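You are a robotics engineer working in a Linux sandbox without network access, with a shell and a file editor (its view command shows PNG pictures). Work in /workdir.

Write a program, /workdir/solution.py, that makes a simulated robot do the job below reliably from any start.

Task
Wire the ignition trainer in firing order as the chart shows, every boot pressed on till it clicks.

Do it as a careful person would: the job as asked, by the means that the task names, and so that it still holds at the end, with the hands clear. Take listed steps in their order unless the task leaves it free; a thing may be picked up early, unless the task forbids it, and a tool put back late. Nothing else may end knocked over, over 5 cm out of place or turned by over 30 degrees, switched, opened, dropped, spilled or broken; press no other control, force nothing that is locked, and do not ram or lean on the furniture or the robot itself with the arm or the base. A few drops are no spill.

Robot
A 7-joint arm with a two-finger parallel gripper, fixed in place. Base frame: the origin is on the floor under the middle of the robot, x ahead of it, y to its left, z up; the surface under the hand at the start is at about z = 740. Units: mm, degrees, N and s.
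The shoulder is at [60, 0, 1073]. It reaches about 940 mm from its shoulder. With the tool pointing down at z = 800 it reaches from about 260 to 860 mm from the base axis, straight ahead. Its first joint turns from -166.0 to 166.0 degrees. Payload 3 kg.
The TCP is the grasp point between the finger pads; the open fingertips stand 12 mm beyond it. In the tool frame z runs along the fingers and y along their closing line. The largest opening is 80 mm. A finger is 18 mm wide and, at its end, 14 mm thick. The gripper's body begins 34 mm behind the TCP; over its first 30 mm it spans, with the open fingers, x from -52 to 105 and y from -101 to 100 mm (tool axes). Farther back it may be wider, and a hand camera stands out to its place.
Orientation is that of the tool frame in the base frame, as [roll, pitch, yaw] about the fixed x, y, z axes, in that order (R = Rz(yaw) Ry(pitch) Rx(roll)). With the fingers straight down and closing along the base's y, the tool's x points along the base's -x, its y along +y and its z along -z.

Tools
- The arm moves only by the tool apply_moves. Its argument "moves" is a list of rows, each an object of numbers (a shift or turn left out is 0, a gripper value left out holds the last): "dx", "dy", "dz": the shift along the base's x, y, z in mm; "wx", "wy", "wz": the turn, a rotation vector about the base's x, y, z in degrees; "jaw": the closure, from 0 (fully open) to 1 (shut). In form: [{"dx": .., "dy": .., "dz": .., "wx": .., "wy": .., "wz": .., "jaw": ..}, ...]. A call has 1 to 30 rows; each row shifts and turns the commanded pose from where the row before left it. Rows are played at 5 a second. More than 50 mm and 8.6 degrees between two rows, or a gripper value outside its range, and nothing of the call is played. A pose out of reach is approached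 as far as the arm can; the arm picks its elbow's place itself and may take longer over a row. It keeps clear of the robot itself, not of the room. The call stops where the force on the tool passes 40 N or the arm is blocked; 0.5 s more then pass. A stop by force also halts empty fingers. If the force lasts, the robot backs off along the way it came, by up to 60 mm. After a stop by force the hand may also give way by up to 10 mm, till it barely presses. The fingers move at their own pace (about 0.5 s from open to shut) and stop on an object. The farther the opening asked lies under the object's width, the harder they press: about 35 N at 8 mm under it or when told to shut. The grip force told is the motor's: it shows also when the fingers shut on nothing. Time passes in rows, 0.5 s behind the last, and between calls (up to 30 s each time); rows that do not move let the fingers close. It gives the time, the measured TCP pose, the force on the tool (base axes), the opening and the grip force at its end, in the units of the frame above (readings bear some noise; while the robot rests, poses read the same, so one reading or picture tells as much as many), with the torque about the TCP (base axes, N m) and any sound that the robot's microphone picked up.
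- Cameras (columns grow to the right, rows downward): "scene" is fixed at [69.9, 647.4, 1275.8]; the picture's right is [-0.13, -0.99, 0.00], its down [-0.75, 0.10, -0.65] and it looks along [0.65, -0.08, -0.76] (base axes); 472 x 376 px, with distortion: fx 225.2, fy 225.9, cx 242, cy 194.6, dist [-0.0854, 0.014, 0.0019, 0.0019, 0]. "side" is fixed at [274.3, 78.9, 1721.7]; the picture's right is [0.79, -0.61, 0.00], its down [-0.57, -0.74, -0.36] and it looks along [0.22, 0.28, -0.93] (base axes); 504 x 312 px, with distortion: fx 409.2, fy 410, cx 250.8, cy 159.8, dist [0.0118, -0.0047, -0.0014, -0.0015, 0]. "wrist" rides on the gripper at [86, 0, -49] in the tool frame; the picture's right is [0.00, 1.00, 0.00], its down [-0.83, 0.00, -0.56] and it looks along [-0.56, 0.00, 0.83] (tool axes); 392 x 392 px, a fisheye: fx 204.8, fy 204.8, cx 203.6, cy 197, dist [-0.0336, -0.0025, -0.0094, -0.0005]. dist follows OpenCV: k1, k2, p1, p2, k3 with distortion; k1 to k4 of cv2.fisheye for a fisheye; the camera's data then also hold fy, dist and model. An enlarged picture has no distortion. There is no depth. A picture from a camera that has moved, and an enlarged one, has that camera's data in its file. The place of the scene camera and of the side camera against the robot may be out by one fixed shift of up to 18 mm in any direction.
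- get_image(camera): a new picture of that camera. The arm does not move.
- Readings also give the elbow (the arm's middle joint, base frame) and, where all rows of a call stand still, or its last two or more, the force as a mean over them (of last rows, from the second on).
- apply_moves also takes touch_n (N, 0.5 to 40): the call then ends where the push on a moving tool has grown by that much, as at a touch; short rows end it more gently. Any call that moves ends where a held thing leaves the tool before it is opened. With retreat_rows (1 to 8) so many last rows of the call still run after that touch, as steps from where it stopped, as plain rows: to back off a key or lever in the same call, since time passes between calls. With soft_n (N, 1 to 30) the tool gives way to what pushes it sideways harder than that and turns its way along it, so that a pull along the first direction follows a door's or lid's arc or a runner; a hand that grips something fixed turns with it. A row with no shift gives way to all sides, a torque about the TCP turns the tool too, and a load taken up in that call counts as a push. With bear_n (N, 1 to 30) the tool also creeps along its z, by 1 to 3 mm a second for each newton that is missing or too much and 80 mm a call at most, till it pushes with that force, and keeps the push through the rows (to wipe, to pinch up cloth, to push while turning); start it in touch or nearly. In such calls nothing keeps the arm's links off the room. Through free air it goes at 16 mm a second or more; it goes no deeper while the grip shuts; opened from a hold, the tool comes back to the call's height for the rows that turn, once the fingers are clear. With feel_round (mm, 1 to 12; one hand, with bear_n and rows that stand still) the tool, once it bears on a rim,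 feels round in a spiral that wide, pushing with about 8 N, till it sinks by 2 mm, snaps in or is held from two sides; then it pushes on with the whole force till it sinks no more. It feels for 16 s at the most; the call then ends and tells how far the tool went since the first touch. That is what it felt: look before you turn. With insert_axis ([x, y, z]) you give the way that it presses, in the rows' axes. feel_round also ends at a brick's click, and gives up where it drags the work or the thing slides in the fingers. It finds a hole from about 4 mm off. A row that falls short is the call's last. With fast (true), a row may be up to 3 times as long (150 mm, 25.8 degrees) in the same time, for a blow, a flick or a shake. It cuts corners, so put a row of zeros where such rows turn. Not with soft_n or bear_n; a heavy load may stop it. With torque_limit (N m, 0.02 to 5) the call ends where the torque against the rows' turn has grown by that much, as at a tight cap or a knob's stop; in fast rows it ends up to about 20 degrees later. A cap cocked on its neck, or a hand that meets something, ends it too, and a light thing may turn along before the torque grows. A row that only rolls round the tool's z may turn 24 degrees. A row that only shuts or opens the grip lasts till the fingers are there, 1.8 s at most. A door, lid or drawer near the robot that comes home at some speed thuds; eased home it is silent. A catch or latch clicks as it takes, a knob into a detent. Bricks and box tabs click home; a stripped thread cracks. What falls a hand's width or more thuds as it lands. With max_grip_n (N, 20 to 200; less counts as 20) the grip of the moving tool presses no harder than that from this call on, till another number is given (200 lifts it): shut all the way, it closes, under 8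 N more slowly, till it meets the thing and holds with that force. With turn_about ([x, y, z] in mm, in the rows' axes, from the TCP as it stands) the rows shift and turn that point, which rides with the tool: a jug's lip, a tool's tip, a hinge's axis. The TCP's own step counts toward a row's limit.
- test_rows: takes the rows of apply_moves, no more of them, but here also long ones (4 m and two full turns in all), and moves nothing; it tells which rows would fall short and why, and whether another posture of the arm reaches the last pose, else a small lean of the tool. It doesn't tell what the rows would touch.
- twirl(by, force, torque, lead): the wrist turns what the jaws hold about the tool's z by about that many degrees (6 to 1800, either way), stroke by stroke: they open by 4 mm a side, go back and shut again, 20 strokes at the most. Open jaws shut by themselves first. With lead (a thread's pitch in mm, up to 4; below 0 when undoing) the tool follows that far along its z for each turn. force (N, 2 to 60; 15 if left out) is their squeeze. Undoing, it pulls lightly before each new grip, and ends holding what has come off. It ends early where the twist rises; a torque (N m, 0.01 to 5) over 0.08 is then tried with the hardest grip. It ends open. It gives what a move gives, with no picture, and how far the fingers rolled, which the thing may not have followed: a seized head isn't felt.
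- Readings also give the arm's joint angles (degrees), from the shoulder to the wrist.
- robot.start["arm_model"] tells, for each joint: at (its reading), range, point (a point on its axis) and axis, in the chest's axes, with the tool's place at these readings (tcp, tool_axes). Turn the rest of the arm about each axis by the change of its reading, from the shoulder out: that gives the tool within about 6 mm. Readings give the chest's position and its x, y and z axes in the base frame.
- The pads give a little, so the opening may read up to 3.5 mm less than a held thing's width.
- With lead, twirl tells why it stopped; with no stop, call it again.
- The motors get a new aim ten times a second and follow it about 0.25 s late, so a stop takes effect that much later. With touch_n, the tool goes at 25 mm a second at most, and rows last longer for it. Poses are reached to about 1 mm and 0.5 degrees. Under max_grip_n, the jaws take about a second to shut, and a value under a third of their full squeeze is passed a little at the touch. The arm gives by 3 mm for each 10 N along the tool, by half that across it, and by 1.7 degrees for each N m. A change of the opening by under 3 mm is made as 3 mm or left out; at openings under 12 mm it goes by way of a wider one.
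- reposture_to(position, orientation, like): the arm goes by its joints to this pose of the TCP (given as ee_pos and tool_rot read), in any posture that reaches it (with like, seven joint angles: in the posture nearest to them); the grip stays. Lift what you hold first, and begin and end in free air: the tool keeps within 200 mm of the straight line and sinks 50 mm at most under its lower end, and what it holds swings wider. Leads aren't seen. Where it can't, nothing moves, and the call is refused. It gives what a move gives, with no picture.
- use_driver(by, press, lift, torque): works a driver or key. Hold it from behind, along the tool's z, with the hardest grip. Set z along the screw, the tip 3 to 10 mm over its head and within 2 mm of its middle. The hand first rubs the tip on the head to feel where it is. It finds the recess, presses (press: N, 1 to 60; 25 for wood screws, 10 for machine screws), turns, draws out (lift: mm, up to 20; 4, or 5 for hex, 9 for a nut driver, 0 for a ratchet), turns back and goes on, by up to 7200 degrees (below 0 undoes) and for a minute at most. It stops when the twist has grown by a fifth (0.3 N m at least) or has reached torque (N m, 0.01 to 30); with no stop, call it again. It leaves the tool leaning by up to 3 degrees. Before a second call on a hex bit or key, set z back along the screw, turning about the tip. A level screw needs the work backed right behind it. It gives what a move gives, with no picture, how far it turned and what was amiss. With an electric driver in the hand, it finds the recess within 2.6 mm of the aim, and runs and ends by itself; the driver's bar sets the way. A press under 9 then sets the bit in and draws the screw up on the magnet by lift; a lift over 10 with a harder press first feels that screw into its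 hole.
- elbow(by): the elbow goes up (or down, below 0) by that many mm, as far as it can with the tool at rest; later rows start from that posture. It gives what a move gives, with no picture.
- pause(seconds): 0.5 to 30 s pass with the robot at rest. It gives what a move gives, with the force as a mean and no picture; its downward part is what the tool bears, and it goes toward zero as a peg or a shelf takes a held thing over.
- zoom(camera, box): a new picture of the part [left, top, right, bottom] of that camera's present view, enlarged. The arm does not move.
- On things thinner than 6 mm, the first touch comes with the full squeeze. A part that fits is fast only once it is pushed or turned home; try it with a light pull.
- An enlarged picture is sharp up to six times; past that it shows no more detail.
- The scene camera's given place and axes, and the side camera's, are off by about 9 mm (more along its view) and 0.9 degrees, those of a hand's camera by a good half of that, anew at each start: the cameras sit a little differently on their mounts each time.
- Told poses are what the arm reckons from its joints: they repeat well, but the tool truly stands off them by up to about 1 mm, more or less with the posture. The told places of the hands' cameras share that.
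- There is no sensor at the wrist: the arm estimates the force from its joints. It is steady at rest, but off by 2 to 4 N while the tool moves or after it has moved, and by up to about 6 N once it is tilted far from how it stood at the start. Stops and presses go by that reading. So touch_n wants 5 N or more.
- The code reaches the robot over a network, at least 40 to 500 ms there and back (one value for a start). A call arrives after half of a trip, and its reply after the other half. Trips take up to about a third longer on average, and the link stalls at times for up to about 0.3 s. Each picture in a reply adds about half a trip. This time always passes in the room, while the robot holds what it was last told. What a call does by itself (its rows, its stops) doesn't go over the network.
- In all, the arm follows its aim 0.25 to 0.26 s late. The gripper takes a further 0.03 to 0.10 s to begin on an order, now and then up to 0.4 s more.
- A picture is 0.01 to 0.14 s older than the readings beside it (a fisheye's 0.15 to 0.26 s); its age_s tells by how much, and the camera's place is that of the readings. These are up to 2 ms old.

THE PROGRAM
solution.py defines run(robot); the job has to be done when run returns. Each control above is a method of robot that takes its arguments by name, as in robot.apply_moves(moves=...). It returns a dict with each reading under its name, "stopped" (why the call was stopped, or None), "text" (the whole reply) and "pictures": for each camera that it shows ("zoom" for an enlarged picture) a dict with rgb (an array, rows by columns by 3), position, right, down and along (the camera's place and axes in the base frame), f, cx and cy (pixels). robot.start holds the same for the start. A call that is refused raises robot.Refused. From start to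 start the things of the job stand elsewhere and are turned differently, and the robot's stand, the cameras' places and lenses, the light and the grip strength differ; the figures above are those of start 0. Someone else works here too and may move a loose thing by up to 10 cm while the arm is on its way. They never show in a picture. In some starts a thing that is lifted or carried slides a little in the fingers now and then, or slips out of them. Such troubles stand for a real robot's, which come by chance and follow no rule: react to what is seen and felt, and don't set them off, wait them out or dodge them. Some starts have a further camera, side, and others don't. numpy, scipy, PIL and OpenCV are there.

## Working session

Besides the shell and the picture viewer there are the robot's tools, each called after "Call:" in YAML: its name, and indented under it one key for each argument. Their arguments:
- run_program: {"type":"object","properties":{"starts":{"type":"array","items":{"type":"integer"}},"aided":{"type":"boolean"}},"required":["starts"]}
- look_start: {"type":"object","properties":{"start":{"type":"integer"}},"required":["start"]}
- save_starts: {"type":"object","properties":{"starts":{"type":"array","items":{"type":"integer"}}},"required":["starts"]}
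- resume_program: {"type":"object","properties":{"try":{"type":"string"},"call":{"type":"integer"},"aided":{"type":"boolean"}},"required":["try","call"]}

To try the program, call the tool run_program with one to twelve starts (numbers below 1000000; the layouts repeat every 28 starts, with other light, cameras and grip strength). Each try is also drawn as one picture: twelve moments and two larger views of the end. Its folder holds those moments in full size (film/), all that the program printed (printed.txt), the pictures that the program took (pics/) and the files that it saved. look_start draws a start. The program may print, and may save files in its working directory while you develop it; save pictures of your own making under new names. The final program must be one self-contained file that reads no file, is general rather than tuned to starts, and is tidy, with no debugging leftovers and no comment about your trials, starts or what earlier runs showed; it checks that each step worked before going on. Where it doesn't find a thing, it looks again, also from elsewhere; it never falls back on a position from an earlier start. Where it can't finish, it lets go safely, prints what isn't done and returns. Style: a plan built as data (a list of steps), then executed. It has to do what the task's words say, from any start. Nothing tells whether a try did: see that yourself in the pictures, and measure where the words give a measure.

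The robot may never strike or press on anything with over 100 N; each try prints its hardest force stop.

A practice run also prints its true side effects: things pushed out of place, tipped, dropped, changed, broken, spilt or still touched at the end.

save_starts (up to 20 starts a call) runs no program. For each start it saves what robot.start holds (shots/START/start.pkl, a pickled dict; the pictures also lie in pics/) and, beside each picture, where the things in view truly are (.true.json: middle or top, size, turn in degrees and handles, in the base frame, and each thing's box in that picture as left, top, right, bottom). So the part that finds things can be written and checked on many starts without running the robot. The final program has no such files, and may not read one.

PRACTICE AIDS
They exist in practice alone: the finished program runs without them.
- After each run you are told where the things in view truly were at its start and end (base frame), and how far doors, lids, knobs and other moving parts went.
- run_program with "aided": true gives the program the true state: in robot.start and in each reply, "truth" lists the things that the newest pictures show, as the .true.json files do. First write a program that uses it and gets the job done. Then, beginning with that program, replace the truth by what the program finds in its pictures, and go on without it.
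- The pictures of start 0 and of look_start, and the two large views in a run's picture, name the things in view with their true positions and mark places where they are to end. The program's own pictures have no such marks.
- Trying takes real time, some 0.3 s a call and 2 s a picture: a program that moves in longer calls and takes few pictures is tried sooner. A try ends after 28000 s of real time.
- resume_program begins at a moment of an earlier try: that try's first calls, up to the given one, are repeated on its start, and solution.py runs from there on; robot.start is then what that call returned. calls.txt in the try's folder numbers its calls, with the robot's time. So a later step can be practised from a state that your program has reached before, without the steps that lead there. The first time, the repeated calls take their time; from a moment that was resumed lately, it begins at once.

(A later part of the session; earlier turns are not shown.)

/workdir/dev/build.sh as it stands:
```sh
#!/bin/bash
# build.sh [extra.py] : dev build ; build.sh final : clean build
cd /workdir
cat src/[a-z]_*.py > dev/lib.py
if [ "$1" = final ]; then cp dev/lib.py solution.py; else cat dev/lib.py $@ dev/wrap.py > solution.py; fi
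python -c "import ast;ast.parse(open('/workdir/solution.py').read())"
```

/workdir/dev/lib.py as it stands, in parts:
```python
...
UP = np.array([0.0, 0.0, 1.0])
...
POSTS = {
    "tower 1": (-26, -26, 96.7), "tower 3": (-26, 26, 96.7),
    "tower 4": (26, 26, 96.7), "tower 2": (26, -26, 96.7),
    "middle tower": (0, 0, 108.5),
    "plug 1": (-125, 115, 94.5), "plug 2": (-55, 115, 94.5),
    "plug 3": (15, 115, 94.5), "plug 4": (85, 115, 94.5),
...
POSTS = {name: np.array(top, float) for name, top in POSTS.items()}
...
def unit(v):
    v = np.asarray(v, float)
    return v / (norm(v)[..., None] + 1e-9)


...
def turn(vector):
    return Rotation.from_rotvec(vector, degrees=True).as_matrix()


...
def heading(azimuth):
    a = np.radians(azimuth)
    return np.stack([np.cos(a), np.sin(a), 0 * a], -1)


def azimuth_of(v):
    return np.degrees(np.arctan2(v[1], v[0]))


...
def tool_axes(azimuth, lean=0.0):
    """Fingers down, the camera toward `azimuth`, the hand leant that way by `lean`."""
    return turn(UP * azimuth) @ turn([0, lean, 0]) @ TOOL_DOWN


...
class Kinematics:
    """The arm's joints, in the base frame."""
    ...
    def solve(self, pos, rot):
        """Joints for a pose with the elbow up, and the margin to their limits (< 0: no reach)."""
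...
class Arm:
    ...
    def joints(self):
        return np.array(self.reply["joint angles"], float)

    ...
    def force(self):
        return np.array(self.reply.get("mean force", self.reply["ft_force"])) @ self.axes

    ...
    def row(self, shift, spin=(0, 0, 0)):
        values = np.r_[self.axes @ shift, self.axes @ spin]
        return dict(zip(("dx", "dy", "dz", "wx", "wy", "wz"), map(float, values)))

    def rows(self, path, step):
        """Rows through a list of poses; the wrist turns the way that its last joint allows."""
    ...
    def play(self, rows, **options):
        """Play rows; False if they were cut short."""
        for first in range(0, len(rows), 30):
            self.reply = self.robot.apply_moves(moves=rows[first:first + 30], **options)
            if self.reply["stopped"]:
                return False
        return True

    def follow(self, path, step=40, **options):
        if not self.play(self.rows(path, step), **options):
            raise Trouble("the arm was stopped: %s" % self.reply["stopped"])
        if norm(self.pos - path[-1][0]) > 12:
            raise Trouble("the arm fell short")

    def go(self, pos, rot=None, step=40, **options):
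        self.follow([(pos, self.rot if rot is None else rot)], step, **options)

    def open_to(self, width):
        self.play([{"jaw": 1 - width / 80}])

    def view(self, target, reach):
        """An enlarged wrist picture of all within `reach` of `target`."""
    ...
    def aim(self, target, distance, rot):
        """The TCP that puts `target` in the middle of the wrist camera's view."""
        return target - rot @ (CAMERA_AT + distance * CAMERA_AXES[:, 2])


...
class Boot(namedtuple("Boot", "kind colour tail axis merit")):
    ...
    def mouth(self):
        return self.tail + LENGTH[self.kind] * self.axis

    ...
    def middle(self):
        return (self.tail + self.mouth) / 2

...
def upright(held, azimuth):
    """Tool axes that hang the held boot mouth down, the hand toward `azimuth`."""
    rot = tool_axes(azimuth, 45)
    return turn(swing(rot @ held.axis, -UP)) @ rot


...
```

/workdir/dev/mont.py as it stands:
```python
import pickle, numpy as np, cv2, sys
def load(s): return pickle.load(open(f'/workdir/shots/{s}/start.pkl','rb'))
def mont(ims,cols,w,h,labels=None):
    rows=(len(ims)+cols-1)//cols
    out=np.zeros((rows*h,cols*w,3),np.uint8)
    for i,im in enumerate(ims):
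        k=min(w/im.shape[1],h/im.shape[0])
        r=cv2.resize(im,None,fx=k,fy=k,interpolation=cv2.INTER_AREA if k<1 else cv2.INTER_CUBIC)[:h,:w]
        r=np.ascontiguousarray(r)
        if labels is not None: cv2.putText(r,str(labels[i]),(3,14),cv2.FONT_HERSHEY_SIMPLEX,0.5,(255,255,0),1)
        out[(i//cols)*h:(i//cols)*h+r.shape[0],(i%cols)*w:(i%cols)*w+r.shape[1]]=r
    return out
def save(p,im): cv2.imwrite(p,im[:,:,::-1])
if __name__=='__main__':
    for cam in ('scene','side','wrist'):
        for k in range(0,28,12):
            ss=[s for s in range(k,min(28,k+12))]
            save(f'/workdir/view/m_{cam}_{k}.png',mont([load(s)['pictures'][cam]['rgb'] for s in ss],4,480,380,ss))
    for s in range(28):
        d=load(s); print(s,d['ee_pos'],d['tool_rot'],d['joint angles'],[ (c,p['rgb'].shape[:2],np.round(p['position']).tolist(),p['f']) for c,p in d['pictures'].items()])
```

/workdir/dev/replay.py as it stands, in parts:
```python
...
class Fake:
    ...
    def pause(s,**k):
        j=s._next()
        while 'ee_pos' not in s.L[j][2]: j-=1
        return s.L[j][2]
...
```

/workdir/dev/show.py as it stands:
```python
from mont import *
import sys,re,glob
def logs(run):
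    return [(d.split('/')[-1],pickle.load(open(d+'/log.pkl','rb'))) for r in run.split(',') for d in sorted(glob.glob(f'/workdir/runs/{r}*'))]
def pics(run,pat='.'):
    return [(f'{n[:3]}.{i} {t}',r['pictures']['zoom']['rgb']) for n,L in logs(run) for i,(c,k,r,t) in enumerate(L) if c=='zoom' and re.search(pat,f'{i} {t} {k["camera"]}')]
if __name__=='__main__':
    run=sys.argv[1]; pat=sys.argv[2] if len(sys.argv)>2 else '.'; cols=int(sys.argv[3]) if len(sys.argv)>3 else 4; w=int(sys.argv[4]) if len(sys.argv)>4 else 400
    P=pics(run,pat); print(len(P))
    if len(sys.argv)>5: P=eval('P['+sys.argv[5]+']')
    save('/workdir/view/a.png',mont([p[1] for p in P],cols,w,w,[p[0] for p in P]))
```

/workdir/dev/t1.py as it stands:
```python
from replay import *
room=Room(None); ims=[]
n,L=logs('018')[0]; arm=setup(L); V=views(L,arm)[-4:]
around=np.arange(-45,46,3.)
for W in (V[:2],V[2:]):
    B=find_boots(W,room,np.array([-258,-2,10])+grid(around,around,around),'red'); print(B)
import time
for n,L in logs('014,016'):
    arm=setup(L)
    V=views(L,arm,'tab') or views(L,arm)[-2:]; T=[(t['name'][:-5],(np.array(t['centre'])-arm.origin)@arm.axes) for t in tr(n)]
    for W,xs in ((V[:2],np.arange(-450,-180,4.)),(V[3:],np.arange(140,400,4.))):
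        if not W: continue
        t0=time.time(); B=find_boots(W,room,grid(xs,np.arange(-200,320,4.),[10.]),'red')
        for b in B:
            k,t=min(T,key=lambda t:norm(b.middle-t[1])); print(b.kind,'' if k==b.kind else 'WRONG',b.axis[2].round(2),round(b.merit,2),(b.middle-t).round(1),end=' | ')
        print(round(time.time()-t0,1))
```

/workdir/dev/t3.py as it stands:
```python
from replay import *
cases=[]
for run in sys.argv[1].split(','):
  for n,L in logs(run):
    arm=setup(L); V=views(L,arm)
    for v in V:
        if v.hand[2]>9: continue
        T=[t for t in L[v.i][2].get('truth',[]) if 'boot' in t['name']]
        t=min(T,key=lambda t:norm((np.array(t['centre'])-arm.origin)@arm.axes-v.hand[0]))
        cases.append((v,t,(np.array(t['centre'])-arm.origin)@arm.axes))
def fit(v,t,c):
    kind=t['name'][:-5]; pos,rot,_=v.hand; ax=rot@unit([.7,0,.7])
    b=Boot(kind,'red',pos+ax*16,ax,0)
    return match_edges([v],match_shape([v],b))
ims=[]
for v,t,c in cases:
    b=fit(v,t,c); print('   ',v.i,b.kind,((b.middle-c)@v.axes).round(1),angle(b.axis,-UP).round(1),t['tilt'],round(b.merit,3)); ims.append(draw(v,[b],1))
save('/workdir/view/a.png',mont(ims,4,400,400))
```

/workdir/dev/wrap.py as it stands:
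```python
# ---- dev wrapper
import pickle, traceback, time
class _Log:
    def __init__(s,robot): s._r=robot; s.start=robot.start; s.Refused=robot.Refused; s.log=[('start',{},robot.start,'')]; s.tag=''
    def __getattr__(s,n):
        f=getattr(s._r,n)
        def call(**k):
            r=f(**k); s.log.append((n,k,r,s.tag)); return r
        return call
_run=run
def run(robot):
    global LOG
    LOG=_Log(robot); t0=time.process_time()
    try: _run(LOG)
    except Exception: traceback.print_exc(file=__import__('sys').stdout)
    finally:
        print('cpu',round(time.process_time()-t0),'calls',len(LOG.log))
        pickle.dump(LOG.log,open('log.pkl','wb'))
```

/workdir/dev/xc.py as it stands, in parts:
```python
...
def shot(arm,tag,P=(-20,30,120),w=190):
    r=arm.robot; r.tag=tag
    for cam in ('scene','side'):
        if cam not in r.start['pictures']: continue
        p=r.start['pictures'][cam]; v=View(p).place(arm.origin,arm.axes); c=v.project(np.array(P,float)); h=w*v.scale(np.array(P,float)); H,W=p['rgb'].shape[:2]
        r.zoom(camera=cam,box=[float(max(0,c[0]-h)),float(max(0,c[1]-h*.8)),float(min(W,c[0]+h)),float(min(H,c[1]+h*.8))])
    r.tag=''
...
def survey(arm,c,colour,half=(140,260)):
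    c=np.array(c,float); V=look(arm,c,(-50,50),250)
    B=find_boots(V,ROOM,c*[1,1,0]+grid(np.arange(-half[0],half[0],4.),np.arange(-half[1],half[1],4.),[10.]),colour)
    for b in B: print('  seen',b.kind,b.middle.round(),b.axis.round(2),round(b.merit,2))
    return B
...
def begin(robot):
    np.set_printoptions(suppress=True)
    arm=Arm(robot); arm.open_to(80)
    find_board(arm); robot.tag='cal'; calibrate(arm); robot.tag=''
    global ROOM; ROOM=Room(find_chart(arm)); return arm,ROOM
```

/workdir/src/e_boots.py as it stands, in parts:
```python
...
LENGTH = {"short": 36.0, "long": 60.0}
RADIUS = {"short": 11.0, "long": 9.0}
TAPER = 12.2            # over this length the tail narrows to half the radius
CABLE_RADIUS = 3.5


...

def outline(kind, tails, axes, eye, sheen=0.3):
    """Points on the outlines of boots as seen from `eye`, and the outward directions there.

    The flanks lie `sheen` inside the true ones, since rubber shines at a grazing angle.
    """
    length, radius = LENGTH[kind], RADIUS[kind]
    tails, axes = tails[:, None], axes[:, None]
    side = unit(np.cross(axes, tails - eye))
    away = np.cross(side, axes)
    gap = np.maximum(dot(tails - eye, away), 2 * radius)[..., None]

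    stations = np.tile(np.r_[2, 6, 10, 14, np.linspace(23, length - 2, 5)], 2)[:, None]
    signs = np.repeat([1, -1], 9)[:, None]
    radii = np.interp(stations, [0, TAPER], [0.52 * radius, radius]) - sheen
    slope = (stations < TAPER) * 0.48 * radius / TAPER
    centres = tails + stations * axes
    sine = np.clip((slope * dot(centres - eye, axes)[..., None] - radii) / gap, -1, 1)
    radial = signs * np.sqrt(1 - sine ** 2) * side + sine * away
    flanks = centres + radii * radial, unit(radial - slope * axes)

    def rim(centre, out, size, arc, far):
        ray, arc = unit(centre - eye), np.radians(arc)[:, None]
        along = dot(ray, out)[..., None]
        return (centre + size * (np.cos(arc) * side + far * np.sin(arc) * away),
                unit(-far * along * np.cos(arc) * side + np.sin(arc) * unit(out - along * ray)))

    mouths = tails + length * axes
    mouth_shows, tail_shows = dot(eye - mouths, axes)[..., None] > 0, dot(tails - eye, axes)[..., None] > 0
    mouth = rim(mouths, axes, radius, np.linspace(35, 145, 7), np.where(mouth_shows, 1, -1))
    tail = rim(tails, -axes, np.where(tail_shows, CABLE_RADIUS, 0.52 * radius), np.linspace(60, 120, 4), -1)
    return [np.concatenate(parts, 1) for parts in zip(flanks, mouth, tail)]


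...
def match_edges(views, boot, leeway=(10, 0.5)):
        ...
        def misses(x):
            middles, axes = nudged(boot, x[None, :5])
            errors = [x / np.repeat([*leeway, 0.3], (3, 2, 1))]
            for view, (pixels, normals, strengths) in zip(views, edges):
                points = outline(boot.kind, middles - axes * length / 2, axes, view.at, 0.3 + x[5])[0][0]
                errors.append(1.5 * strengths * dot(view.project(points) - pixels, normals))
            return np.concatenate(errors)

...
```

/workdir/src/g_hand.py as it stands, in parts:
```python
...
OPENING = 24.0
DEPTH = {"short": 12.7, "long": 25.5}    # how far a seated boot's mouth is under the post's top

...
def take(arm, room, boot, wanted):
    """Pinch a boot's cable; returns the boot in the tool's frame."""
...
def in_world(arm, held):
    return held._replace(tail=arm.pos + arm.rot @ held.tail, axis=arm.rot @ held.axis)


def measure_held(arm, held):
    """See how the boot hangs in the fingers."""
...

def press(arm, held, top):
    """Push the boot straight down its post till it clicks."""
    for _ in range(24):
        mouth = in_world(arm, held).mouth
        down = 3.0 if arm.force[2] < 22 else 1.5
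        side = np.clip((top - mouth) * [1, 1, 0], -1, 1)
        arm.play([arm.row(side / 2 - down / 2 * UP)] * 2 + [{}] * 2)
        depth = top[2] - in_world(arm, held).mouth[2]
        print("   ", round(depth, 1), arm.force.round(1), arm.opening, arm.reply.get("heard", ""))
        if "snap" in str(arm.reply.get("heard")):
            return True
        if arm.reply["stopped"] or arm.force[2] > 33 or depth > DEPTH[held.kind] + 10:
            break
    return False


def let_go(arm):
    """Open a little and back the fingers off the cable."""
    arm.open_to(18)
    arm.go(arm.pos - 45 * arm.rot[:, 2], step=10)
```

```bash
cd /workdir; python - <<'E'
s=open('src/e_boots.py').read()
s=s.replace('''RADIUS = {"short": 11.0, "long": 9.0}
TAPER = 12.2            # over this length the tail narrows to half the radius
CABLE_RADIUS = 3.5
''','''RADIUS = {"short": 10.5, "long": 9.0}
TAPER, TAIL_RADIUS, CABLE_RADIUS = 11.8, 4.9, 3.5
''')
s=s.replace('sheen=0.3','sheen=0.1').replace('[0.52 * radius, radius]','[TAIL_RADIUS, radius]').replace('0.48 * radius / TAPER','(radius - TAIL_RADIUS) / TAPER').replace('CABLE_RADIUS, 0.52 * radius','CABLE_RADIUS, TAIL_RADIUS').replace('0.3 + x[5]','0.1 + x[5]')
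open('src/e_boots.py','w').write(s)
E
dev/build.sh; cd dev; python t3.py 021,019; python t1.py
```

```text
    55 long [ 0.4 -0.8  0.4] 6.9 8 0.583
    67 long [ 0.2 -0.1  0.5] 8.4 9 0.706
    79 long [ 0.1 -0.2  0.7] 16.5 17 0.699
    91 long [ 0.1 -0.1  0.4] 8.3 9 0.688
    111 long [ 0.7 -0.1  0.2] 9.0 10 0.708
    116 long [ 0.2 -0.3  0.4] 9.5 10 0.687
    52 short [ 0.5 -0.  -0.2] 7.9 7 0.719
    55 short [ 0.4 -0.1  1. ] 7.8 8 0.712
[Boot(kind='short', colour='red', tail=array([-274.75,   -8.53,    6.8 ]), axis=array([0.92, 0.32, 0.21]), merit=np.float32(0.55890673))]
[Boot(kind='short', colour='red', tail=array([-274.78,   -8.51,    6.32]), axis=array([0.92, 0.32, 0.22]), merit=np.float32(0.5603423))]
short  0.13 0.64 [-0.8 -2.8 -3.4] | long  0.07 0.64 [-0.9 -3.1 -0.2] | short  0.11 0.64 [ 1.3 -1.1 -5.4] | long  0.11 0.63 [ 0.8 -2.  -3.2] | 1.5
short  0.25 0.63 [-0.5 -2.2 -3.7] | long  0.09 0.63 [-0.6 -0.3 -1.4] | long  0.11 0.62 [-2.3 -1.6 -1.7] | short  -0.32 0.62 [-0.2  0.6 -4.4] | 1.6
long  0.02 0.74 [-0.2  0.5  1.6] | short  0.01 0.73 [0.3 1.3 0.9] | short  0.02 0.73 [0.1 1.5 1. ] | long  0.03 0.72 [-0.2  1.2  1.9] | 1.3
short  0.08 0.72 [ 2.   0.7 -2.4] | long  0.01 0.71 [ 0.8 -0.  -0.4] | long  0.04 0.71 [0.6 0.1 1.5] | short  0.01 0.67 [ 1.2 -0.4  0. ] | 1.4
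long  0.01 0.68 [ 0.5 -0.3  1.3] | long  -0.04 0.64 [ 0.2 -0.4  0.8] | short  -0.01 0.64 [ 0.5 -0.3  1.3] | short  -0.06 0.62 [-0.1 -0.2 -0.3] | 1.4
short  -0.12 0.7 [ 2.   1.  -1.7] | short  0.03 0.7 [ 0.1 -0.8  1.1] | long  0.07 0.69 [ 1.1 -0.9  1.5] | long  0.04 0.68 [0.3 0.  1.4] | 1.9
short  -0.01 0.71 [ 0.1  1.9 -1.9] | long  0.01 0.7 [-0.3  0.8 -1.1] | short  0.07 0.7 [ 0.2  0.1 -0.7] | long  0.04 0.69 [ 0.7 -0.9  0.1] | 1.2
short  -0.0 0.72 [ 0.9  1.5 -1.5] | long  -0.04 0.7 [ 1.9 -0.9 -3.8] | short  0.11 0.7 [ 1.   0.8 -2.9] | long  0.1 0.68 [ 1.9  1.2 -2.4] | 1.2
short  -0.01 0.7 [-1.5 -0.1 -1.2] | long  0.02 0.69 [-1.4  0.2 -0.8] | long  0.04 0.67 [-1.4 -0.6 -0.4] | short  0.03 0.66 [-1.2 -0.7 -0.8] | 1.3
```

```bash
cd /workdir; python - <<'E'
s=open('src/g_hand.py').read()
a=s.index('def press'); 
s=s[:a]+'''def press(arm, held, top):
    """Slip the boot over its post, stand it straight and push till it clicks."""
    boot, start = in_world(arm, held), arm.pos
    engaged = top - ENGAGE[held.kind] * UP - boot.mouth
    asked = engaged + (boot.mouth - boot.tail) * [1, 1, 0] - 2 * UP
    arm.play(arm.rows([(start + engaged, arm.rot), (start + asked, arm.rot)], 2.5) + [{}] * 2)
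    while True:
        depth = top[2] - in_world(arm, held).mouth[2]
        print("   ", round(depth, 1), arm.force.round(1), arm.opening, arm.reply.get("heard", ""))
        clicked = "snap" in str(arm.reply.get("heard"))
        if clicked or arm.reply["stopped"] or arm.force[2] > 33 or depth > DEPTH[held.kind] + 10:
            break
        step = -(3.0 if arm.force[2] < 22 else 1.5) * UP
        arm.play([arm.row(step / 2)] * 2 + [{}] * 2)
        asked = asked + step
    if not arm.reply["stopped"]:
        arm.play([arm.row((arm.pos - start - asked) * UP / 2)] * 2)
    return clicked


def let_go(arm):
    """Open a little and back the fingers off the cable."""
    arm.open_to(18)
    arm.go(arm.pos - 45 * arm.rot[:, 2], step=10)


'''
s=s.replace('''DEPTH = {''','''ENGAGE = {"short": 4.0, "long": 9.0}     # how far a boot slips on before it resists
DEPTH = {''')
open('src/g_hand.py','w').write(s)
E
cat > dev/x4.py <<'E'
def free(arm,tag,n=1,kind='long'):
    for i in range(n):
        arm.robot.pause(seconds=1.5)
        r=arm.robot.get_image(camera='scene'); out=[]
        for t in r.get('truth',[]):
            c=(np.array(t['centre'])-arm.origin)@arm.axes
            if 'boot' in t['name'] and c[2]>14:
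                d=c-arm.pos; out.append((t['name'][:5],c.round().tolist(),int(azimuth_of(d)%360),t.get('tilt'),t['yaw']))
        print(tag,out)
def arch_views(arm,c):
    V=[]
    for az in (395,360,325):
        rot=tool_axes(az,20); arm.go(arm.aim(c,250,rot),rot); V.append(arm.view(c,135))
    return V
def run(robot):
    arm,room=begin(robot)
    B=survey(arm,(-280,50,0),'red'); b=min([b for b in B if b.kind=='long'],key=lambda b:b.middle[1])
    held=take(arm,room,b,UP); arm.go(arm.pos+300*UP,step=20)
    def at(mouth,a,lean=0,d=0): 
        rot=turn(heading(d+90)*lean)@tool_axes(a,45); return np.array(mouth,float)-rot@held.mouth,rot
    top=POSTS['plug 1']
    arm.follow([at((-200,0,280),400)],step=20); arm.follow([at(top+130*UP,400,10,320)],step=20); free(arm,'0',1); held=measure_held(arm,held)
    arm.follow([at(top+12*UP,400,10,320)],step=8); free(arm,'hover',1); held=measure_held(arm,held); arm.robot.tag=''
    print('  joints',arm.joints.round())
    arm.follow([at(top+3*UP,400,10,320)],step=3)
    print(press(arm,held,top),arm.force); free(arm,'pressed'); let_go(arm); free(arm,'free',3); shot(arm,'done')
    arm.open_to(80); arm.robot.tag='arch'; arch_views(arm,top+[15,-45,40]); free(arm,'end')
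E
dev/build.sh dev/xc.py dev/x4.py
```

```text
(no output)
```

Call:
run_program:
  starts: [0]
  aided: true

```text
start 0: the program ran to its end; ended at 126 s after 92 calls; force stops 0; side effects: none; picture: runs/022_start0/film.png
truly, at the start (base frame, mm): plug lead middle [172.0, 555.0, 745.0]; long boot middle [251.0, 469.0, 749.0], turned 66.0 degrees; short boot middle [281.0, 548.0, 751.0], turned -151.0 degrees; plug lead middle [622.0, 78.0, 745.0]; long boot middle [514.0, 123.0, 749.0], turned -157.0 degrees; short boot middle [578.0, 178.0, 751.0], turned 53.0 degrees; plug lead middle [257.0, 671.0, 745.0]; long boot middle [345.0, 593.0, 749.0], turned 72.0 degrees; short boot middle [366.0, 675.0, 751.0], turned -145.0 degrees; plug lead middle [736.0, 163.0, 745.0]; long boot middle [623.0, 195.0, 749.0], turned -150.0 degrees; short boot middle [680.0, 257.0, 751.0], turned 60.0 degrees; coil lead middle [349.0, 378.0, 804.0]; short boot middle [415.0, 250.0, 751.0], turned -144.0 degrees
truly, at the end (base frame, mm): plug lead middle [394.0, 525.0, 908.0]; long boot middle [457.0, 536.0, 840.0], turned 97.0 degrees; short boot middle [399.0, 527.0, 784.0], turned 97.0 degrees; plug lead middle [622.0, 78.0, 745.0]; long boot middle [514.0, 123.0, 749.0], turned -157.0 degrees; short boot middle [578.0, 178.0, 751.0], turned 53.0 degrees; plug lead middle [257.0, 671.0, 745.0]; long boot middle [345.0, 593.0, 749.0], turned 72.0 degrees; short boot middle [366.0, 675.0, 751.0], turned -145.0 degrees; plug lead middle [736.0, 163.0, 745.0]; long boot middle [623.0, 195.0, 749.0], turned -150.0 degrees; short boot middle [680.0, 257.0, 751.0], turned 60.0 degrees; coil lead middle [349.0, 378.0, 804.0]; short boot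 middle [415.0, 250.0, 751.0], turned -144.0 degrees; chart middle [703.0, 590.0, 873.0], turned -47.0 degrees
board [420. 450.   6.] 463.8760767680692 369.48957848801217 315.412388716726 0.4233601888020833
calibrated 24 0.5398603348290586 [ 3.47 -1.97 -3.17 -0.37  0.15  0.18] [464.8 366.7 740.1] -44.96376139570552
chart [  7. 227.  -2.] 0.7653401756903068
  seen short [-289.  148.   10.] [0.92 0.4  0.03] 0.71
  seen long [-246.   76.    8.] [0.91 0.41 0.03] 0.68
  seen long [-225.  -80.    8.] [0.95 0.32 0.05] 0.68
  seen short [-260.   -2.   10.] [0.96 0.29 0.05] 0.66
  grasp [-269.  -94.   15.] [0. 0. 1.] 52 20
  close [-224.3  -79.5    8.9] [0.95 0.32 0.  ] 0.6
  grasp [-268.  -94.   15.] [0. 0. 1.] 52 20
  pinched 5.7 [-0.3  0.1  0. ] [-1.1 -1.1  3.1]
0 [('long ', [-120.0, 109.0, 254.0], 117, 15, 130.0), ('short', [-132.0, 39.0, 184.0], 256, 22, 126.0)]
  held [ 7.9 -0.5 15.1] [60.   4.  44.6] [0.87 0.07 0.49] 0.7
hover [('long ', [-129.0, 109.0, 135.0], 110, 15, 129.0), ('short', [-143.0, 40.0, 65.0], 255, 22, 126.0)]
  held [ 8.3 -0.  15.3] [60.1  4.7 45.2] [0.86 0.08 0.5 ] 0.7
  joints [  29.   47.   20.   77.   26.   85. -142.]
    11.3 [ 1.6 -2.5  3.2] 5.7 
    12.8 [ 0.8 -2.5  7.2] 5.7 
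    15.2 [ 0.5 -2.3 10.1] 5.7 
    18.4 [ 1.  -1.1 10. ] 5.7 
    19.2 [ 1.2 -1.4 13. ] 5.7 
    19.9 [ 1.5 -1.2 16.7] 5.7 
    20.9 [ 1.6 -0.6 20.8] 5.7 
    24.1 [ 1.8 -1.2 22.1] 5.7 snap
True [ 0.84843852 -0.14195801  7.8       ]
pressed [('long ', [-125.0, 114.0, 100.0], 204, 2, 97.0), ('short', [-161.0, 63.0, 33.0], 232, 21, 98.0)]
free [('long ', [-125.0, 114.0, 100.0], 209, 2, 97.0), ('short', [-160.0, 67.0, 44.0], 224, 20, 97.0)]
free [('long ', [-125.0, 114.0, 100.0], 209, 2, 97.0), ('short', [-160.0, 67.0, 44.0], 224, 20, 97.0)]
free [('long ', [-125.0, 114.0, 100.0], 209, 2, 97.0), ('short', [-160.0, 67.0, 44.0], 224, 20, 97.0)]
end [('long ', [-125.0, 114.0, 100.0], 134, 2, 97.0), ('short', [-160.0, 67.0, 44.0], 157, 20, 97.0)]
cpu 5 calls 93
```

```bash
cd /workdir/dev; cat > t7.py <<'E'
from replay import *
import json
S=pickle.load(open('/workdir/shots/0/start.pkl','rb')); K=Kinematics(S); print(K.low,K.high)
A=turn(UP*-45)
for cap in ((290,400),(465,367),(430,230),(570,230),(570,400)):
    print(cap)
    for name,p in (('P1',(-125,115,150)),('T2',(26,-26,140))):
      for lean in (45,30):
        out=[]
        for az in (90,135,180,225,250,270,290,310,330,360,400,420):
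            j,m=K.solve(np.r_[cap,740]+A@np.array(p),A@tool_axes(az,lean)); i=np.minimum(j-K.low,K.high-j).argmin()+1
            out.append(f'{az}:{m:.0f}(j{i})')
        print('  ',name,lean,' '.join(out))
E
python t7.py; python show.py 022 'arch|done' 3 520
```

```text
[-164.  -99. -164.    6. -164.  -33. -209.] [164.  99. 164. 174. 164. 179. 119.]
(290, 400)
   P1 45 90:46(j2) 135:13(j7) 180:-20(j7) 225:-7(j7) 250:-6(j7) 270:-15(j7) 290:5(j6) 310:31(j5) 330:51(j4) 360:56(j4) 400:63(j2) 420:56(j2)
   P1 30 90:46(j7) 135:14(j7) 180:-16(j7) 225:9(j7) 250:25(j7) 270:41(j6) 290:29(j6) 310:35(j6) 330:49(j4) 360:56(j4) 400:68(j2) 420:64(j2)
   T2 45 90:35(j7) 135:14(j7) 180:-30(j7) 225:-23(j7) 250:-28(j7) 270:-44(j7) 290:-15(j6) 310:20(j4) 330:20(j4) 360:28(j4) 400:43(j4) 420:49(j7)
   T2 30 90:36(j7) 135:11(j7) 180:-21(j7) 225:-4(j7) 250:1(j7) 270:-8(j7) 290:23(j5) 310:22(j4) 330:21(j4) 360:25(j4) 400:36(j4) 420:41(j4)
(465, 367)
   P1 45 90:-90(j4) 135:-90(j7) 180:-10(j7) 225:1(j7) 250:-0(j7) 270:11(j6) 290:12(j6) 310:49(j6) 330:63(j4) 360:62(j2) 400:45(j2) 420:29(j4)
   P1 30 90:36(j7) 135:1(j7) 180:-4(j7) 225:25(j7) 250:47(j6) 270:35(j6) 290:36(j6) 310:49(j6) 330:63(j6) 360:65(j2) 400:55(j2) 420:49(j2)
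   T2 45 90:25(j7) 135:-33(j7) 180:-19(j7) 225:-19(j7) 250:-40(j7) 270:-5(j6) 290:37(j4) 310:36(j4) 330:40(j4) 360:52(j4) 400:54(j7) 420:43(j7)
   T2 30 90:25(j7) 135:-30(j7) 180:-7(j7) 225:12(j7) 250:18(j7) 270:20(j6) 290:36(j4) 310:36(j4) 330:39(j4) 360:47(j4) 400:56(j7) 420:44(j7)
(430, 230)
   P1 45 90:31(j7) 135:4(j7) 180:-19(j7) 225:-13(j7) 250:-24(j7) 270:-3(j6) 290:27(j5) 310:38(j4) 330:40(j4) 360:51(j4) 400:59(j7) 420:49(j7)
   P1 30 90:31(j7) 135:2(j7) 180:-9(j7) 225:13(j7) 250:26(j7) 270:22(j6) 290:35(j6) 310:37(j4) 330:40(j4) 360:48(j4) 400:62(j4) 420:50(j7)
   T2 45 90:21(j7) 135:-35(j7) 180:-25(j7) 225:-32(j7) 250:-18(j6) 270:19(j5) 290:18(j4) 310:20(j4) 330:26(j4) 360:37(j4) 400:44(j7) 420:35(j7)
   T2 30 90:20(j7) 135:-29(j7) 180:-9(j7) 225:-1(j7) 250:6(j4) 270:23(j4) 290:19(j4) 310:20(j4) 330:23(j4) 360:31(j4) 400:40(j4) 420:36(j7)
(570, 230)
   P1 45 90:-90(j7) 135:-25(j7) 180:-8(j7) 225:-2(j7) 250:8(j6) 270:8(j6) 290:45(j6) 310:57(j4) 330:63(j4) 360:61(j2) 400:44(j2) 420:34(j2)
   P1 30 90:24(j7) 135:-24(j7) 180:4(j7) 225:34(j7) 250:35(j6) 270:32(j6) 290:44(j6) 310:57(j4) 330:62(j4) 360:66(j2) 400:56(j2) 420:47(j7)
   T2 45 90:14(j7) 135:-25(j7) 180:-14(j7) 225:-29(j7) 250:-3(j6) 270:40(j5) 290:40(j4) 310:43(j4) 330:51(j4) 360:64(j7) 400:45(j7) 420:33(j7)
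   T2 30 90:13(j7) 135:-19(j7) 180:4(j7) 225:25(j7) 250:22(j6) 270:39(j4) 290:39(j4) 310:43(j4) 330:48(j4) 360:58(j4) 400:46(j7) 420:33(j7)
(570, 400)
   P1 45 90:-90(j4) 135:-90(j7) 180:3(j7) 225:16(j7) 250:27(j7) 270:21(j6) 290:29(j6) 310:54(j6) 330:55(j2) 360:43(j2) 400:-90(j4) 420:-90(j4)
   P1 30 90:-90(j4) 135:-90(j7) 180:8(j7) 225:40(j7) 250:51(j6) 270:44(j6) 290:48(j6) 310:58(j2) 330:55(j2) 360:47(j2) 400:-90(j4) 420:-90(j4)
   T2 45 90:21(j7) 135:-25(j7) 180:-9(j7) 225:-7(j7) 250:6(j6) 270:6(j6) 290:49(j6) 310:55(j4) 330:61(j4) 360:62(j2) 400:47(j2) 420:39(j2)
   T2 30 90:22(j7) 135:-23(j7) 180:3(j7) 225:32(j7) 250:31(j6) 270:30(j6) 290:44(j6) 310:55(j4) 330:60(j4) 360:67(j2) 400:58(j7) 420:44(j7)
5
```

View /workdir/view/a.png

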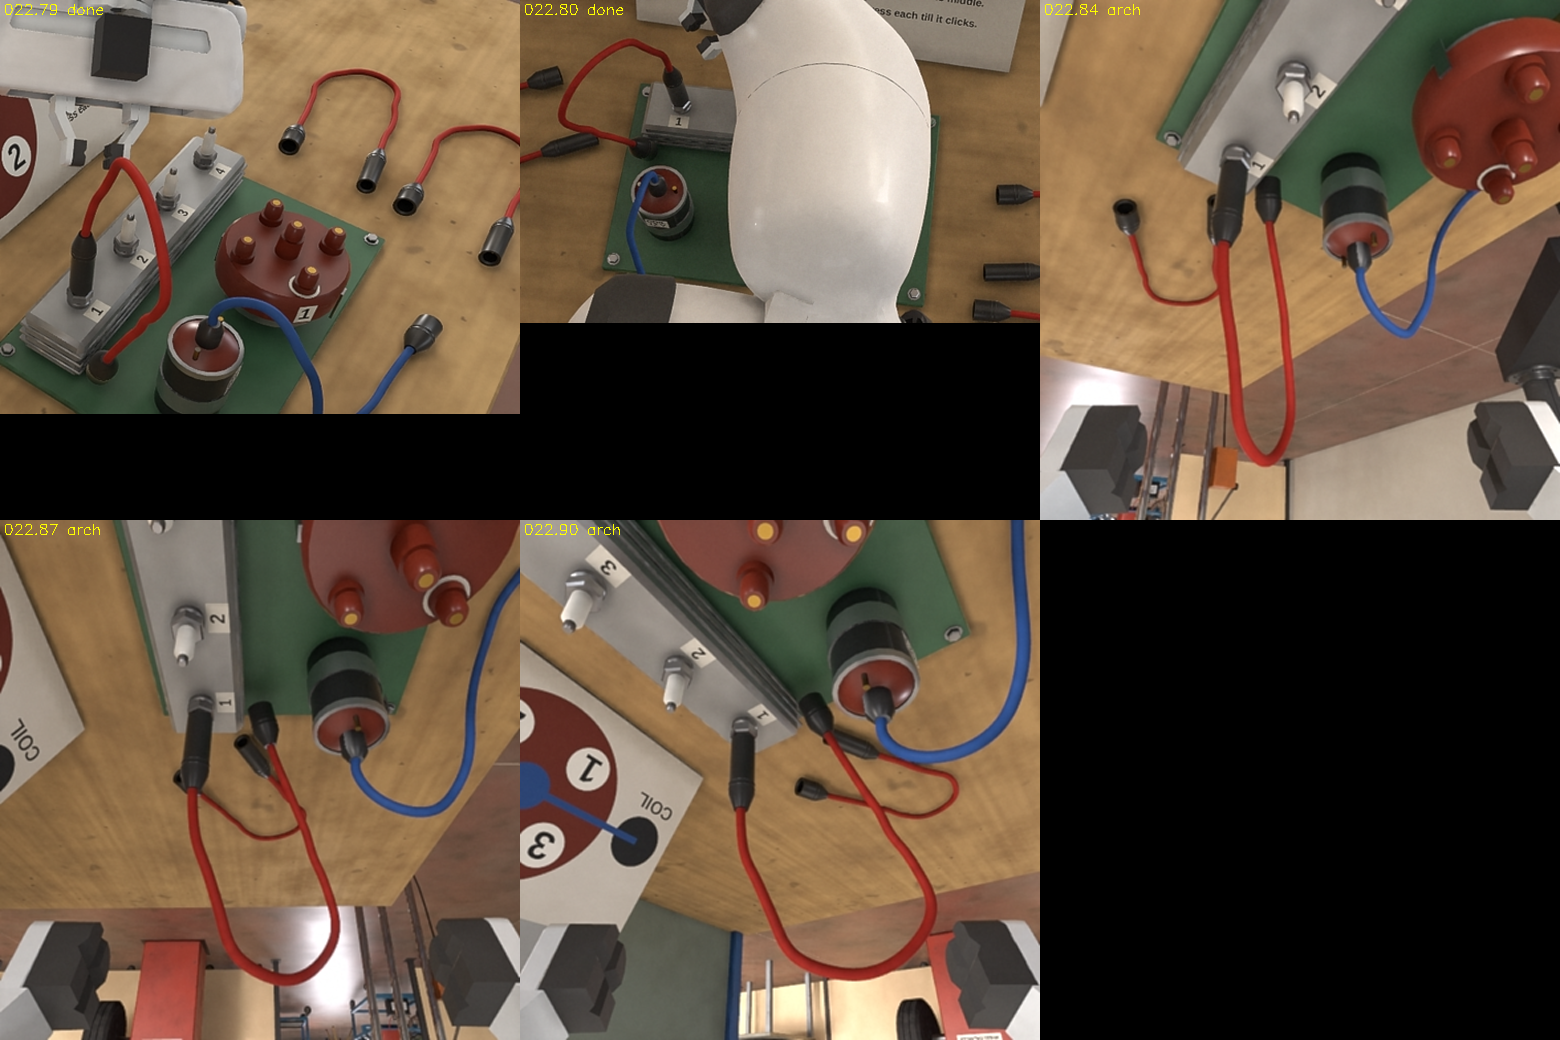

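```bash
cd /workdir; cat > dev/x4.py <<'E'
def dd(arm,top,n=1,dt=1.0):
    out=[]
    for i in range(n):
        if i or n==1: arm.robot.pause(seconds=dt)
        r=arm.robot.get_image(camera='scene')
        T={t['name'][:4]:((np.array(t['centre'])-arm.origin)@arm.axes,t) for t in r.get('truth',[]) if 'boot' in t['name'] and t['centre'][2]>755}
        out.append('%s/%s'%(int(azimuth_of(T['shor'][0]-top)%360) if 'shor' in T else '-',T['long'][1]['tilt'] if 'long' in T else '-'))
    return ' '.join(out)
def run(robot):
    arm,room=begin(robot)
    B=survey(arm,(-280,50,0),'red'); b=min([b for b in B if b.kind=='long'],key=lambda b:b.middle[1])
    held=take(arm,room,b,UP); arm.go(arm.pos+300*UP,step=20)
    AZ=375
    def at(mouth,side,inplane): 
        rot=turn(heading(AZ)*side+heading(AZ+90)*inplane)@upright(held0,AZ); return np.array(mouth,float)-rot@held.mouth,rot
    top=POSTS['plug 1']; held0=held=held._replace(axis=unit(held.axis*[1,0,1])); print(held.axis)
    arm.follow([at((-200,0,280),0,0)],step=20); arm.follow([at(top+130*UP,10,0)],step=20)
    for side,inp in ((10,0),(10,3),(10,6),(6,3),(6,6),(10,9)):
        arm.follow([at(top+12*UP,side,inp)],step=8); d=dd(arm,top,1,2.5); held=measure_held(arm,held); print('hover',side,inp,d)
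    arm.follow([at(top+12*UP,10,4)],step=8); d=dd(arm,top,1,2.5); held=measure_held(arm,held)
    arm.follow([at(top+3*UP,10,4),at(top-10*UP,10,4)],step=3); print('engaged',dd(arm,top,3),arm.force.round(1))
    for side,inp in ((10,4),(6,4),(6,0),(6,-4),(3,0),(3,4),(0,0),(6,4)):
        rot=at(top,side,inp)[1]; arm.go(top+49*UP-rot@held.tail,rot,step=4); print('straight',side,inp,dd(arm,top,4),arm.force.round(1))
    arm.play([arm.row(-2*UP)]*14,touch_n=27); print(arm.reply['text'][:300],dd(arm,top,2),arm.force)
    arm.open_to(18); print(dd(arm,top,2))
E
dev/build.sh dev/xc.py dev/x4.py
```

```text
(no output)
```

Call:
run_program:
  starts: [0,3]
  aided: true

```text
start 0: the program ran to its end; ended at 179 s after 162 calls; force stops 0; side effects: none; picture: runs/023_start0/film.png
truly, at the start (base frame, mm): plug lead middle [172.0, 555.0, 745.0]; long boot middle [251.0, 469.0, 749.0], turned 66.0 degrees; short boot middle [281.0, 548.0, 751.0], turned -151.0 degrees; plug lead middle [622.0, 78.0, 745.0]; long boot middle [514.0, 123.0, 749.0], turned -157.0 degrees; short boot middle [578.0, 178.0, 751.0], turned 53.0 degrees; plug lead middle [257.0, 671.0, 745.0]; long boot middle [345.0, 593.0, 749.0], turned 72.0 degrees; short boot middle [366.0, 675.0, 751.0], turned -145.0 degrees; plug lead middle [736.0, 163.0, 745.0]; long boot middle [623.0, 195.0, 749.0], turned -150.0 degrees; short boot middle [680.0, 257.0, 751.0], turned 60.0 degrees; coil lead middle [349.0, 378.0, 804.0]; short boot middle [415.0, 250.0, 751.0], turned -144.0 degrees
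truly, at the end (base frame, mm): plug lead middle [398.0, 524.0, 911.0]; long boot middle [458.0, 536.0, 842.0], turned 99.0 degrees; short boot middle [402.0, 526.0, 787.0], turned 99.0 degrees; plug lead middle [622.0, 78.0, 745.0]; long boot middle [514.0, 123.0, 749.0], turned -157.0 degrees; short boot middle [578.0, 178.0, 751.0], turned 53.0 degrees; plug lead middle [257.0, 671.0, 745.0]; long boot middle [345.0, 593.0, 749.0], turned 72.0 degrees; short boot middle [366.0, 675.0, 751.0], turned -145.0 degrees; plug lead middle [736.0, 163.0, 745.0]; long boot middle [623.0, 195.0, 749.0], turned -150.0 degrees; short boot middle [680.0, 257.0, 751.0], turned 60.0 degrees; coil lead middle [349.0, 378.0, 804.0]; short boot middle [415.0, 250.0, 751.0], turned -144.0 degrees; chart middle [703.0, 590.0, 873.0], turned -47.0 degrees
board [420. 450.   6.] 466.35814032246367 373.041842398167 314.28007982175933 0.4221666124131944
calibrated 24 0.42051521391288654 [ 3.36 -1.76 -2.96 -0.32  0.15  0.24] [464.9 366.6 740.2] -45.01248274191839
chart [  8. 227.  -2.] 0.7651761207796101
  seen short [-289.  148.   10.] [0.91 0.4  0.04] 0.69
  seen long [-246.   75.    8.] [0.91 0.41 0.02] 0.69
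  seen long [-225.  -80.    8.] [0.95 0.32 0.04] 0.68
  seen short [-259.   -3.   10.] [0.95 0.29 0.06] 0.66
  grasp [-268.  -94.   15.] [0. 0. 1.] 52 20
  close [-224.2  -79.6    8.6] [ 0.95  0.32 -0.  ] 0.6
  grasp [-268.  -94.   15.] [0. 0. 1.] 52 20
  pinched 5.7 [0.5 0.4 0.5] [-1.5 -1.1  3.1]
[0.7865412  0.         0.61753781]
  held [ 6.6  0.  15.8] [59.8  3.2 43.3] [0.89 0.05 0.46] 0.69
hover 10 0 256/13
  held [ 7.3  0.3 15.1] [59.8  1.9 44. ] [0.88 0.03 0.48] 0.71
hover 10 3 263/12
  held [ 7.1  0.3 15.5] [59.6  0.7 44.5] [0.88 0.01 0.48] 0.69
hover 10 6 278/11
  held [ 6.4 -0.1 16. ] [60.   2.7 42.8] [0.89 0.05 0.45] 0.7
hover 6 3 255/8
  held [ 6.7  0.1 16.2] [60.4  0.6 42.9] [0.9  0.01 0.45] 0.66
hover 6 6 273/7
  held [ 7.2  0.1 15.5] [60.  -1.2 43.9] [ 0.88 -0.02  0.47] 0.65
hover 10 9 293/12
  held [ 6.7  0.2 15.8] [60.   1.  43.4] [0.89 0.01 0.46] 0.7
engaged 268/11 266/11 266/11 [ 1.7 -1.   3.4]
straight 10 4 253/1 241/1 240/1 240/1 [-0.5 -3.6  3.7]
straight 6 4 235/2 229/1 229/1 228/1 [ 0.3 -2.3  1.8]
straight 6 0 223/1 223/2 223/2 223/2 [ 0.4 -1.2  1.2]
straight 6 -4 214/1 195/1 194/1 193/1 [-0.4 -1.1  1. ]
straight 3 0 190/2 189/2 189/2 189/2 [ 0.7 -1.   1.4]
straight 3 4 194/1 206/1 206/1 207/1 [ 2.3 -1.3  1.5]
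straight 0 0 202/2 190/2 189/2 189/2 [ 1.7 -1.   0.3]
straight 6 4 204/1 213/1 224/1 235/1 [ 1.  -0.4  0.3]
t: 173.3
ee_pos: [466.0, 531.5, 884.3]
tool_rot: [-168.8, 56.0, -20.8]
ft_force: [-0.3, -0.6, 8.9]
wrist_torque: [0.2, -0.29, -0.04]
grip_width: 5.7
grasp_force: 35.1
joint angles: [29.4, 46.2, 13.3, 85.9, 46.3, 74.9, -136.5]
elbow: [298.0, 156.2, 1233.8]
joints allow a turn about the tool's z of: [ 231/3 232/2 [ 0.21227068 -0.63634987  8.9       ]
234/2 235/2
cpu 6 calls 163

start 3: the program ran to its end; ended at 216 s after 162 calls; force stops 0; side effects: none; picture: runs/023_start3/film.png
truly, at the start (base frame, mm): plug lead middle [172.0, 575.0, 745.0]; long boot middle [233.0, 475.0, 749.0], turned 55.0 degrees; short boot middle [277.0, 546.0, 751.0], turned -162.0 degrees; plug lead middle [656.0, 112.0, 745.0]; long boot middle [545.0, 149.0, 749.0], turned -153.0 degrees; short boot middle [605.0, 209.0, 751.0], turned 57.0 degrees; plug lead middle [290.0, 704.0, 745.0]; long boot middle [350.0, 603.0, 749.0], turned 54.0 degrees; short boot middle [396.0, 674.0, 751.0], turned -163.0 degrees; plug lead middle [795.0, 183.0, 745.0]; long boot middle [698.0, 249.0, 749.0], turned -168.0 degrees; short boot middle [772.0, 290.0, 751.0], turned 41.0 degrees; coil lead middle [344.0, 391.0, 805.0]; short boot middle [418.0, 283.0, 751.0], turned 42.0 degrees
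truly, at the end (base frame, mm): plug lead middle [401.0, 521.0, 910.0]; long boot middle [458.0, 536.0, 839.0], turned 105.0 degrees; short boot middle [403.0, 523.0, 786.0], turned 104.0 degrees; plug lead middle [656.0, 112.0, 745.0]; long boot middle [545.0, 149.0, 749.0], turned -153.0 degrees; short boot middle [605.0, 209.0, 751.0], turned 57.0 degrees; plug lead middle [290.0, 704.0, 745.0]; long boot middle [350.0, 603.0, 749.0], turned 54.0 degrees; short boot middle [396.0, 674.0, 751.0], turned -163.0 degrees; plug lead middle [795.0, 183.0, 745.0]; long boot middle [698.0, 249.0, 749.0], turned -168.0 degrees; short boot middle [772.0, 290.0, 751.0], turned 41.0 degrees; coil lead middle [344.0, 391.0, 805.0]; short boot middle [418.0, 283.0, 751.0], turned 42.0 degrees; chart middle [748.0, 618.0, 873.0], turned -27.0 degrees
board [410. 420.   6.] 467.1974856221521 359.82998850168354 315.0778406450008 0.39673416702835645
calibrated 24 0.3524247533188023 [-2.88 -2.63 10.25  0.   -0.76  0.07] [464.8 366.2 741.3] -44.94320300915926
chart [ 52. 284.  18.] 0.7302866172526375
  seen long [-241.  -88.    7.] [0.99 0.14 0.03] 0.7
  seen short [-267.  169.    8.] [0.99 0.1  0.05] 0.68
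  seen long [-249.   86.    6.] [0.99 0.11 0.03] 0.68
  seen short [-260.   -6.    8.] [0.99 0.13 0.04] 0.67
  grasp [-286.  -95.   15.] [0. 0. 1.] 52 20
  close [-241.3  -87.6    8.7] [0.99 0.13 0.  ] 0.56
  grasp [-287.  -94.   15.] [0. 0. 1.] 52 20
  pinched 5.7 [ 0.5 -0.3  0.6] [ 1.3 -0.4 -1.4]
[ 0.78815085 -0.          0.61548211]
  held [ 6.8  0.1 15.7] [59.2  3.3 44.7] [0.87 0.05 0.48] 0.65
hover 10 0 258/12
  held [ 7.  -0.1 15.7] [59.4  1.8 44.8] [0.87 0.03 0.48] 0.65
hover 10 3 263/12
  held [ 6.3  0.  16.3] [59.6  0.2 44. ] [0.89 0.   0.46] 0.68
hover 10 6 279/11
  held [ 7.   0.1 15.9] [59.4  2.5 44.9] [0.87 0.04 0.48] 0.66
hover 6 3 258/8
  held [ 6.3  0.1 16.4] [59.5  0.3 44.1] [0.89 0.   0.46] 0.69
hover 6 6 276/7
  held [ 7.  -0.1 15.7] [59.5 -1.7 44.7] [ 0.87 -0.03  0.48] 0.67
hover 10 9 296/11
  held [ 6.8  0.1 16.1] [60.1  1.  43.6] [0.89 0.01 0.46] 0.7
engaged 271/11 271/11 271/11 [ 1.5  1.1 -1.3]
straight 10 4 251/0 243/0 242/0 241/0 [ 0.6  0.4 -0.8]
straight 6 4 235/1 231/1 230/1 230/1 [ 0.2  0.2 -1.3]
straight 6 0 232/1 233/1 233/1 233/1 [ 2.2  0.4 -1.6]
straight 6 -4 225/1 220/1 220/1 218/1 [ 1.3 -0.4 -1.2]
straight 3 0 215/1 215/1 215/1 215/1 [ 1.2  0.2 -1.5]
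straight 3 4 216/2 216/1 216/1 216/1 [ 0.5  1.2 -0.6]
straight 0 0 206/1 192/2 189/2 188/2 [ 1.3  0.7 -1.2]
straight 6 4 207/1 225/1 238/1 241/0 [ 1.8  0.6 -1.5]
t: 208.5
ee_pos: [466.1, 531.3, 880.7]
tool_rot: [-168.9, 56.0, -20.9]
ft_force: [0.7, 0.4, 19.0]
wrist_torque: [0.14, 0.42, 0.3]
grip_width: 5.7
grasp_force: 29.8
joint angles: [18.2, 49.7, 28.3, 86.6, 35.2, 69.7, -131.7]
elbow: [322.0, 127.0, 1222.1]
joints allow a turn about the tool's z of: [260 233/3 232/3 [ 0.21290298  0.77760679 19.        ]
238/3 238/3
cpu 7 calls 163
```

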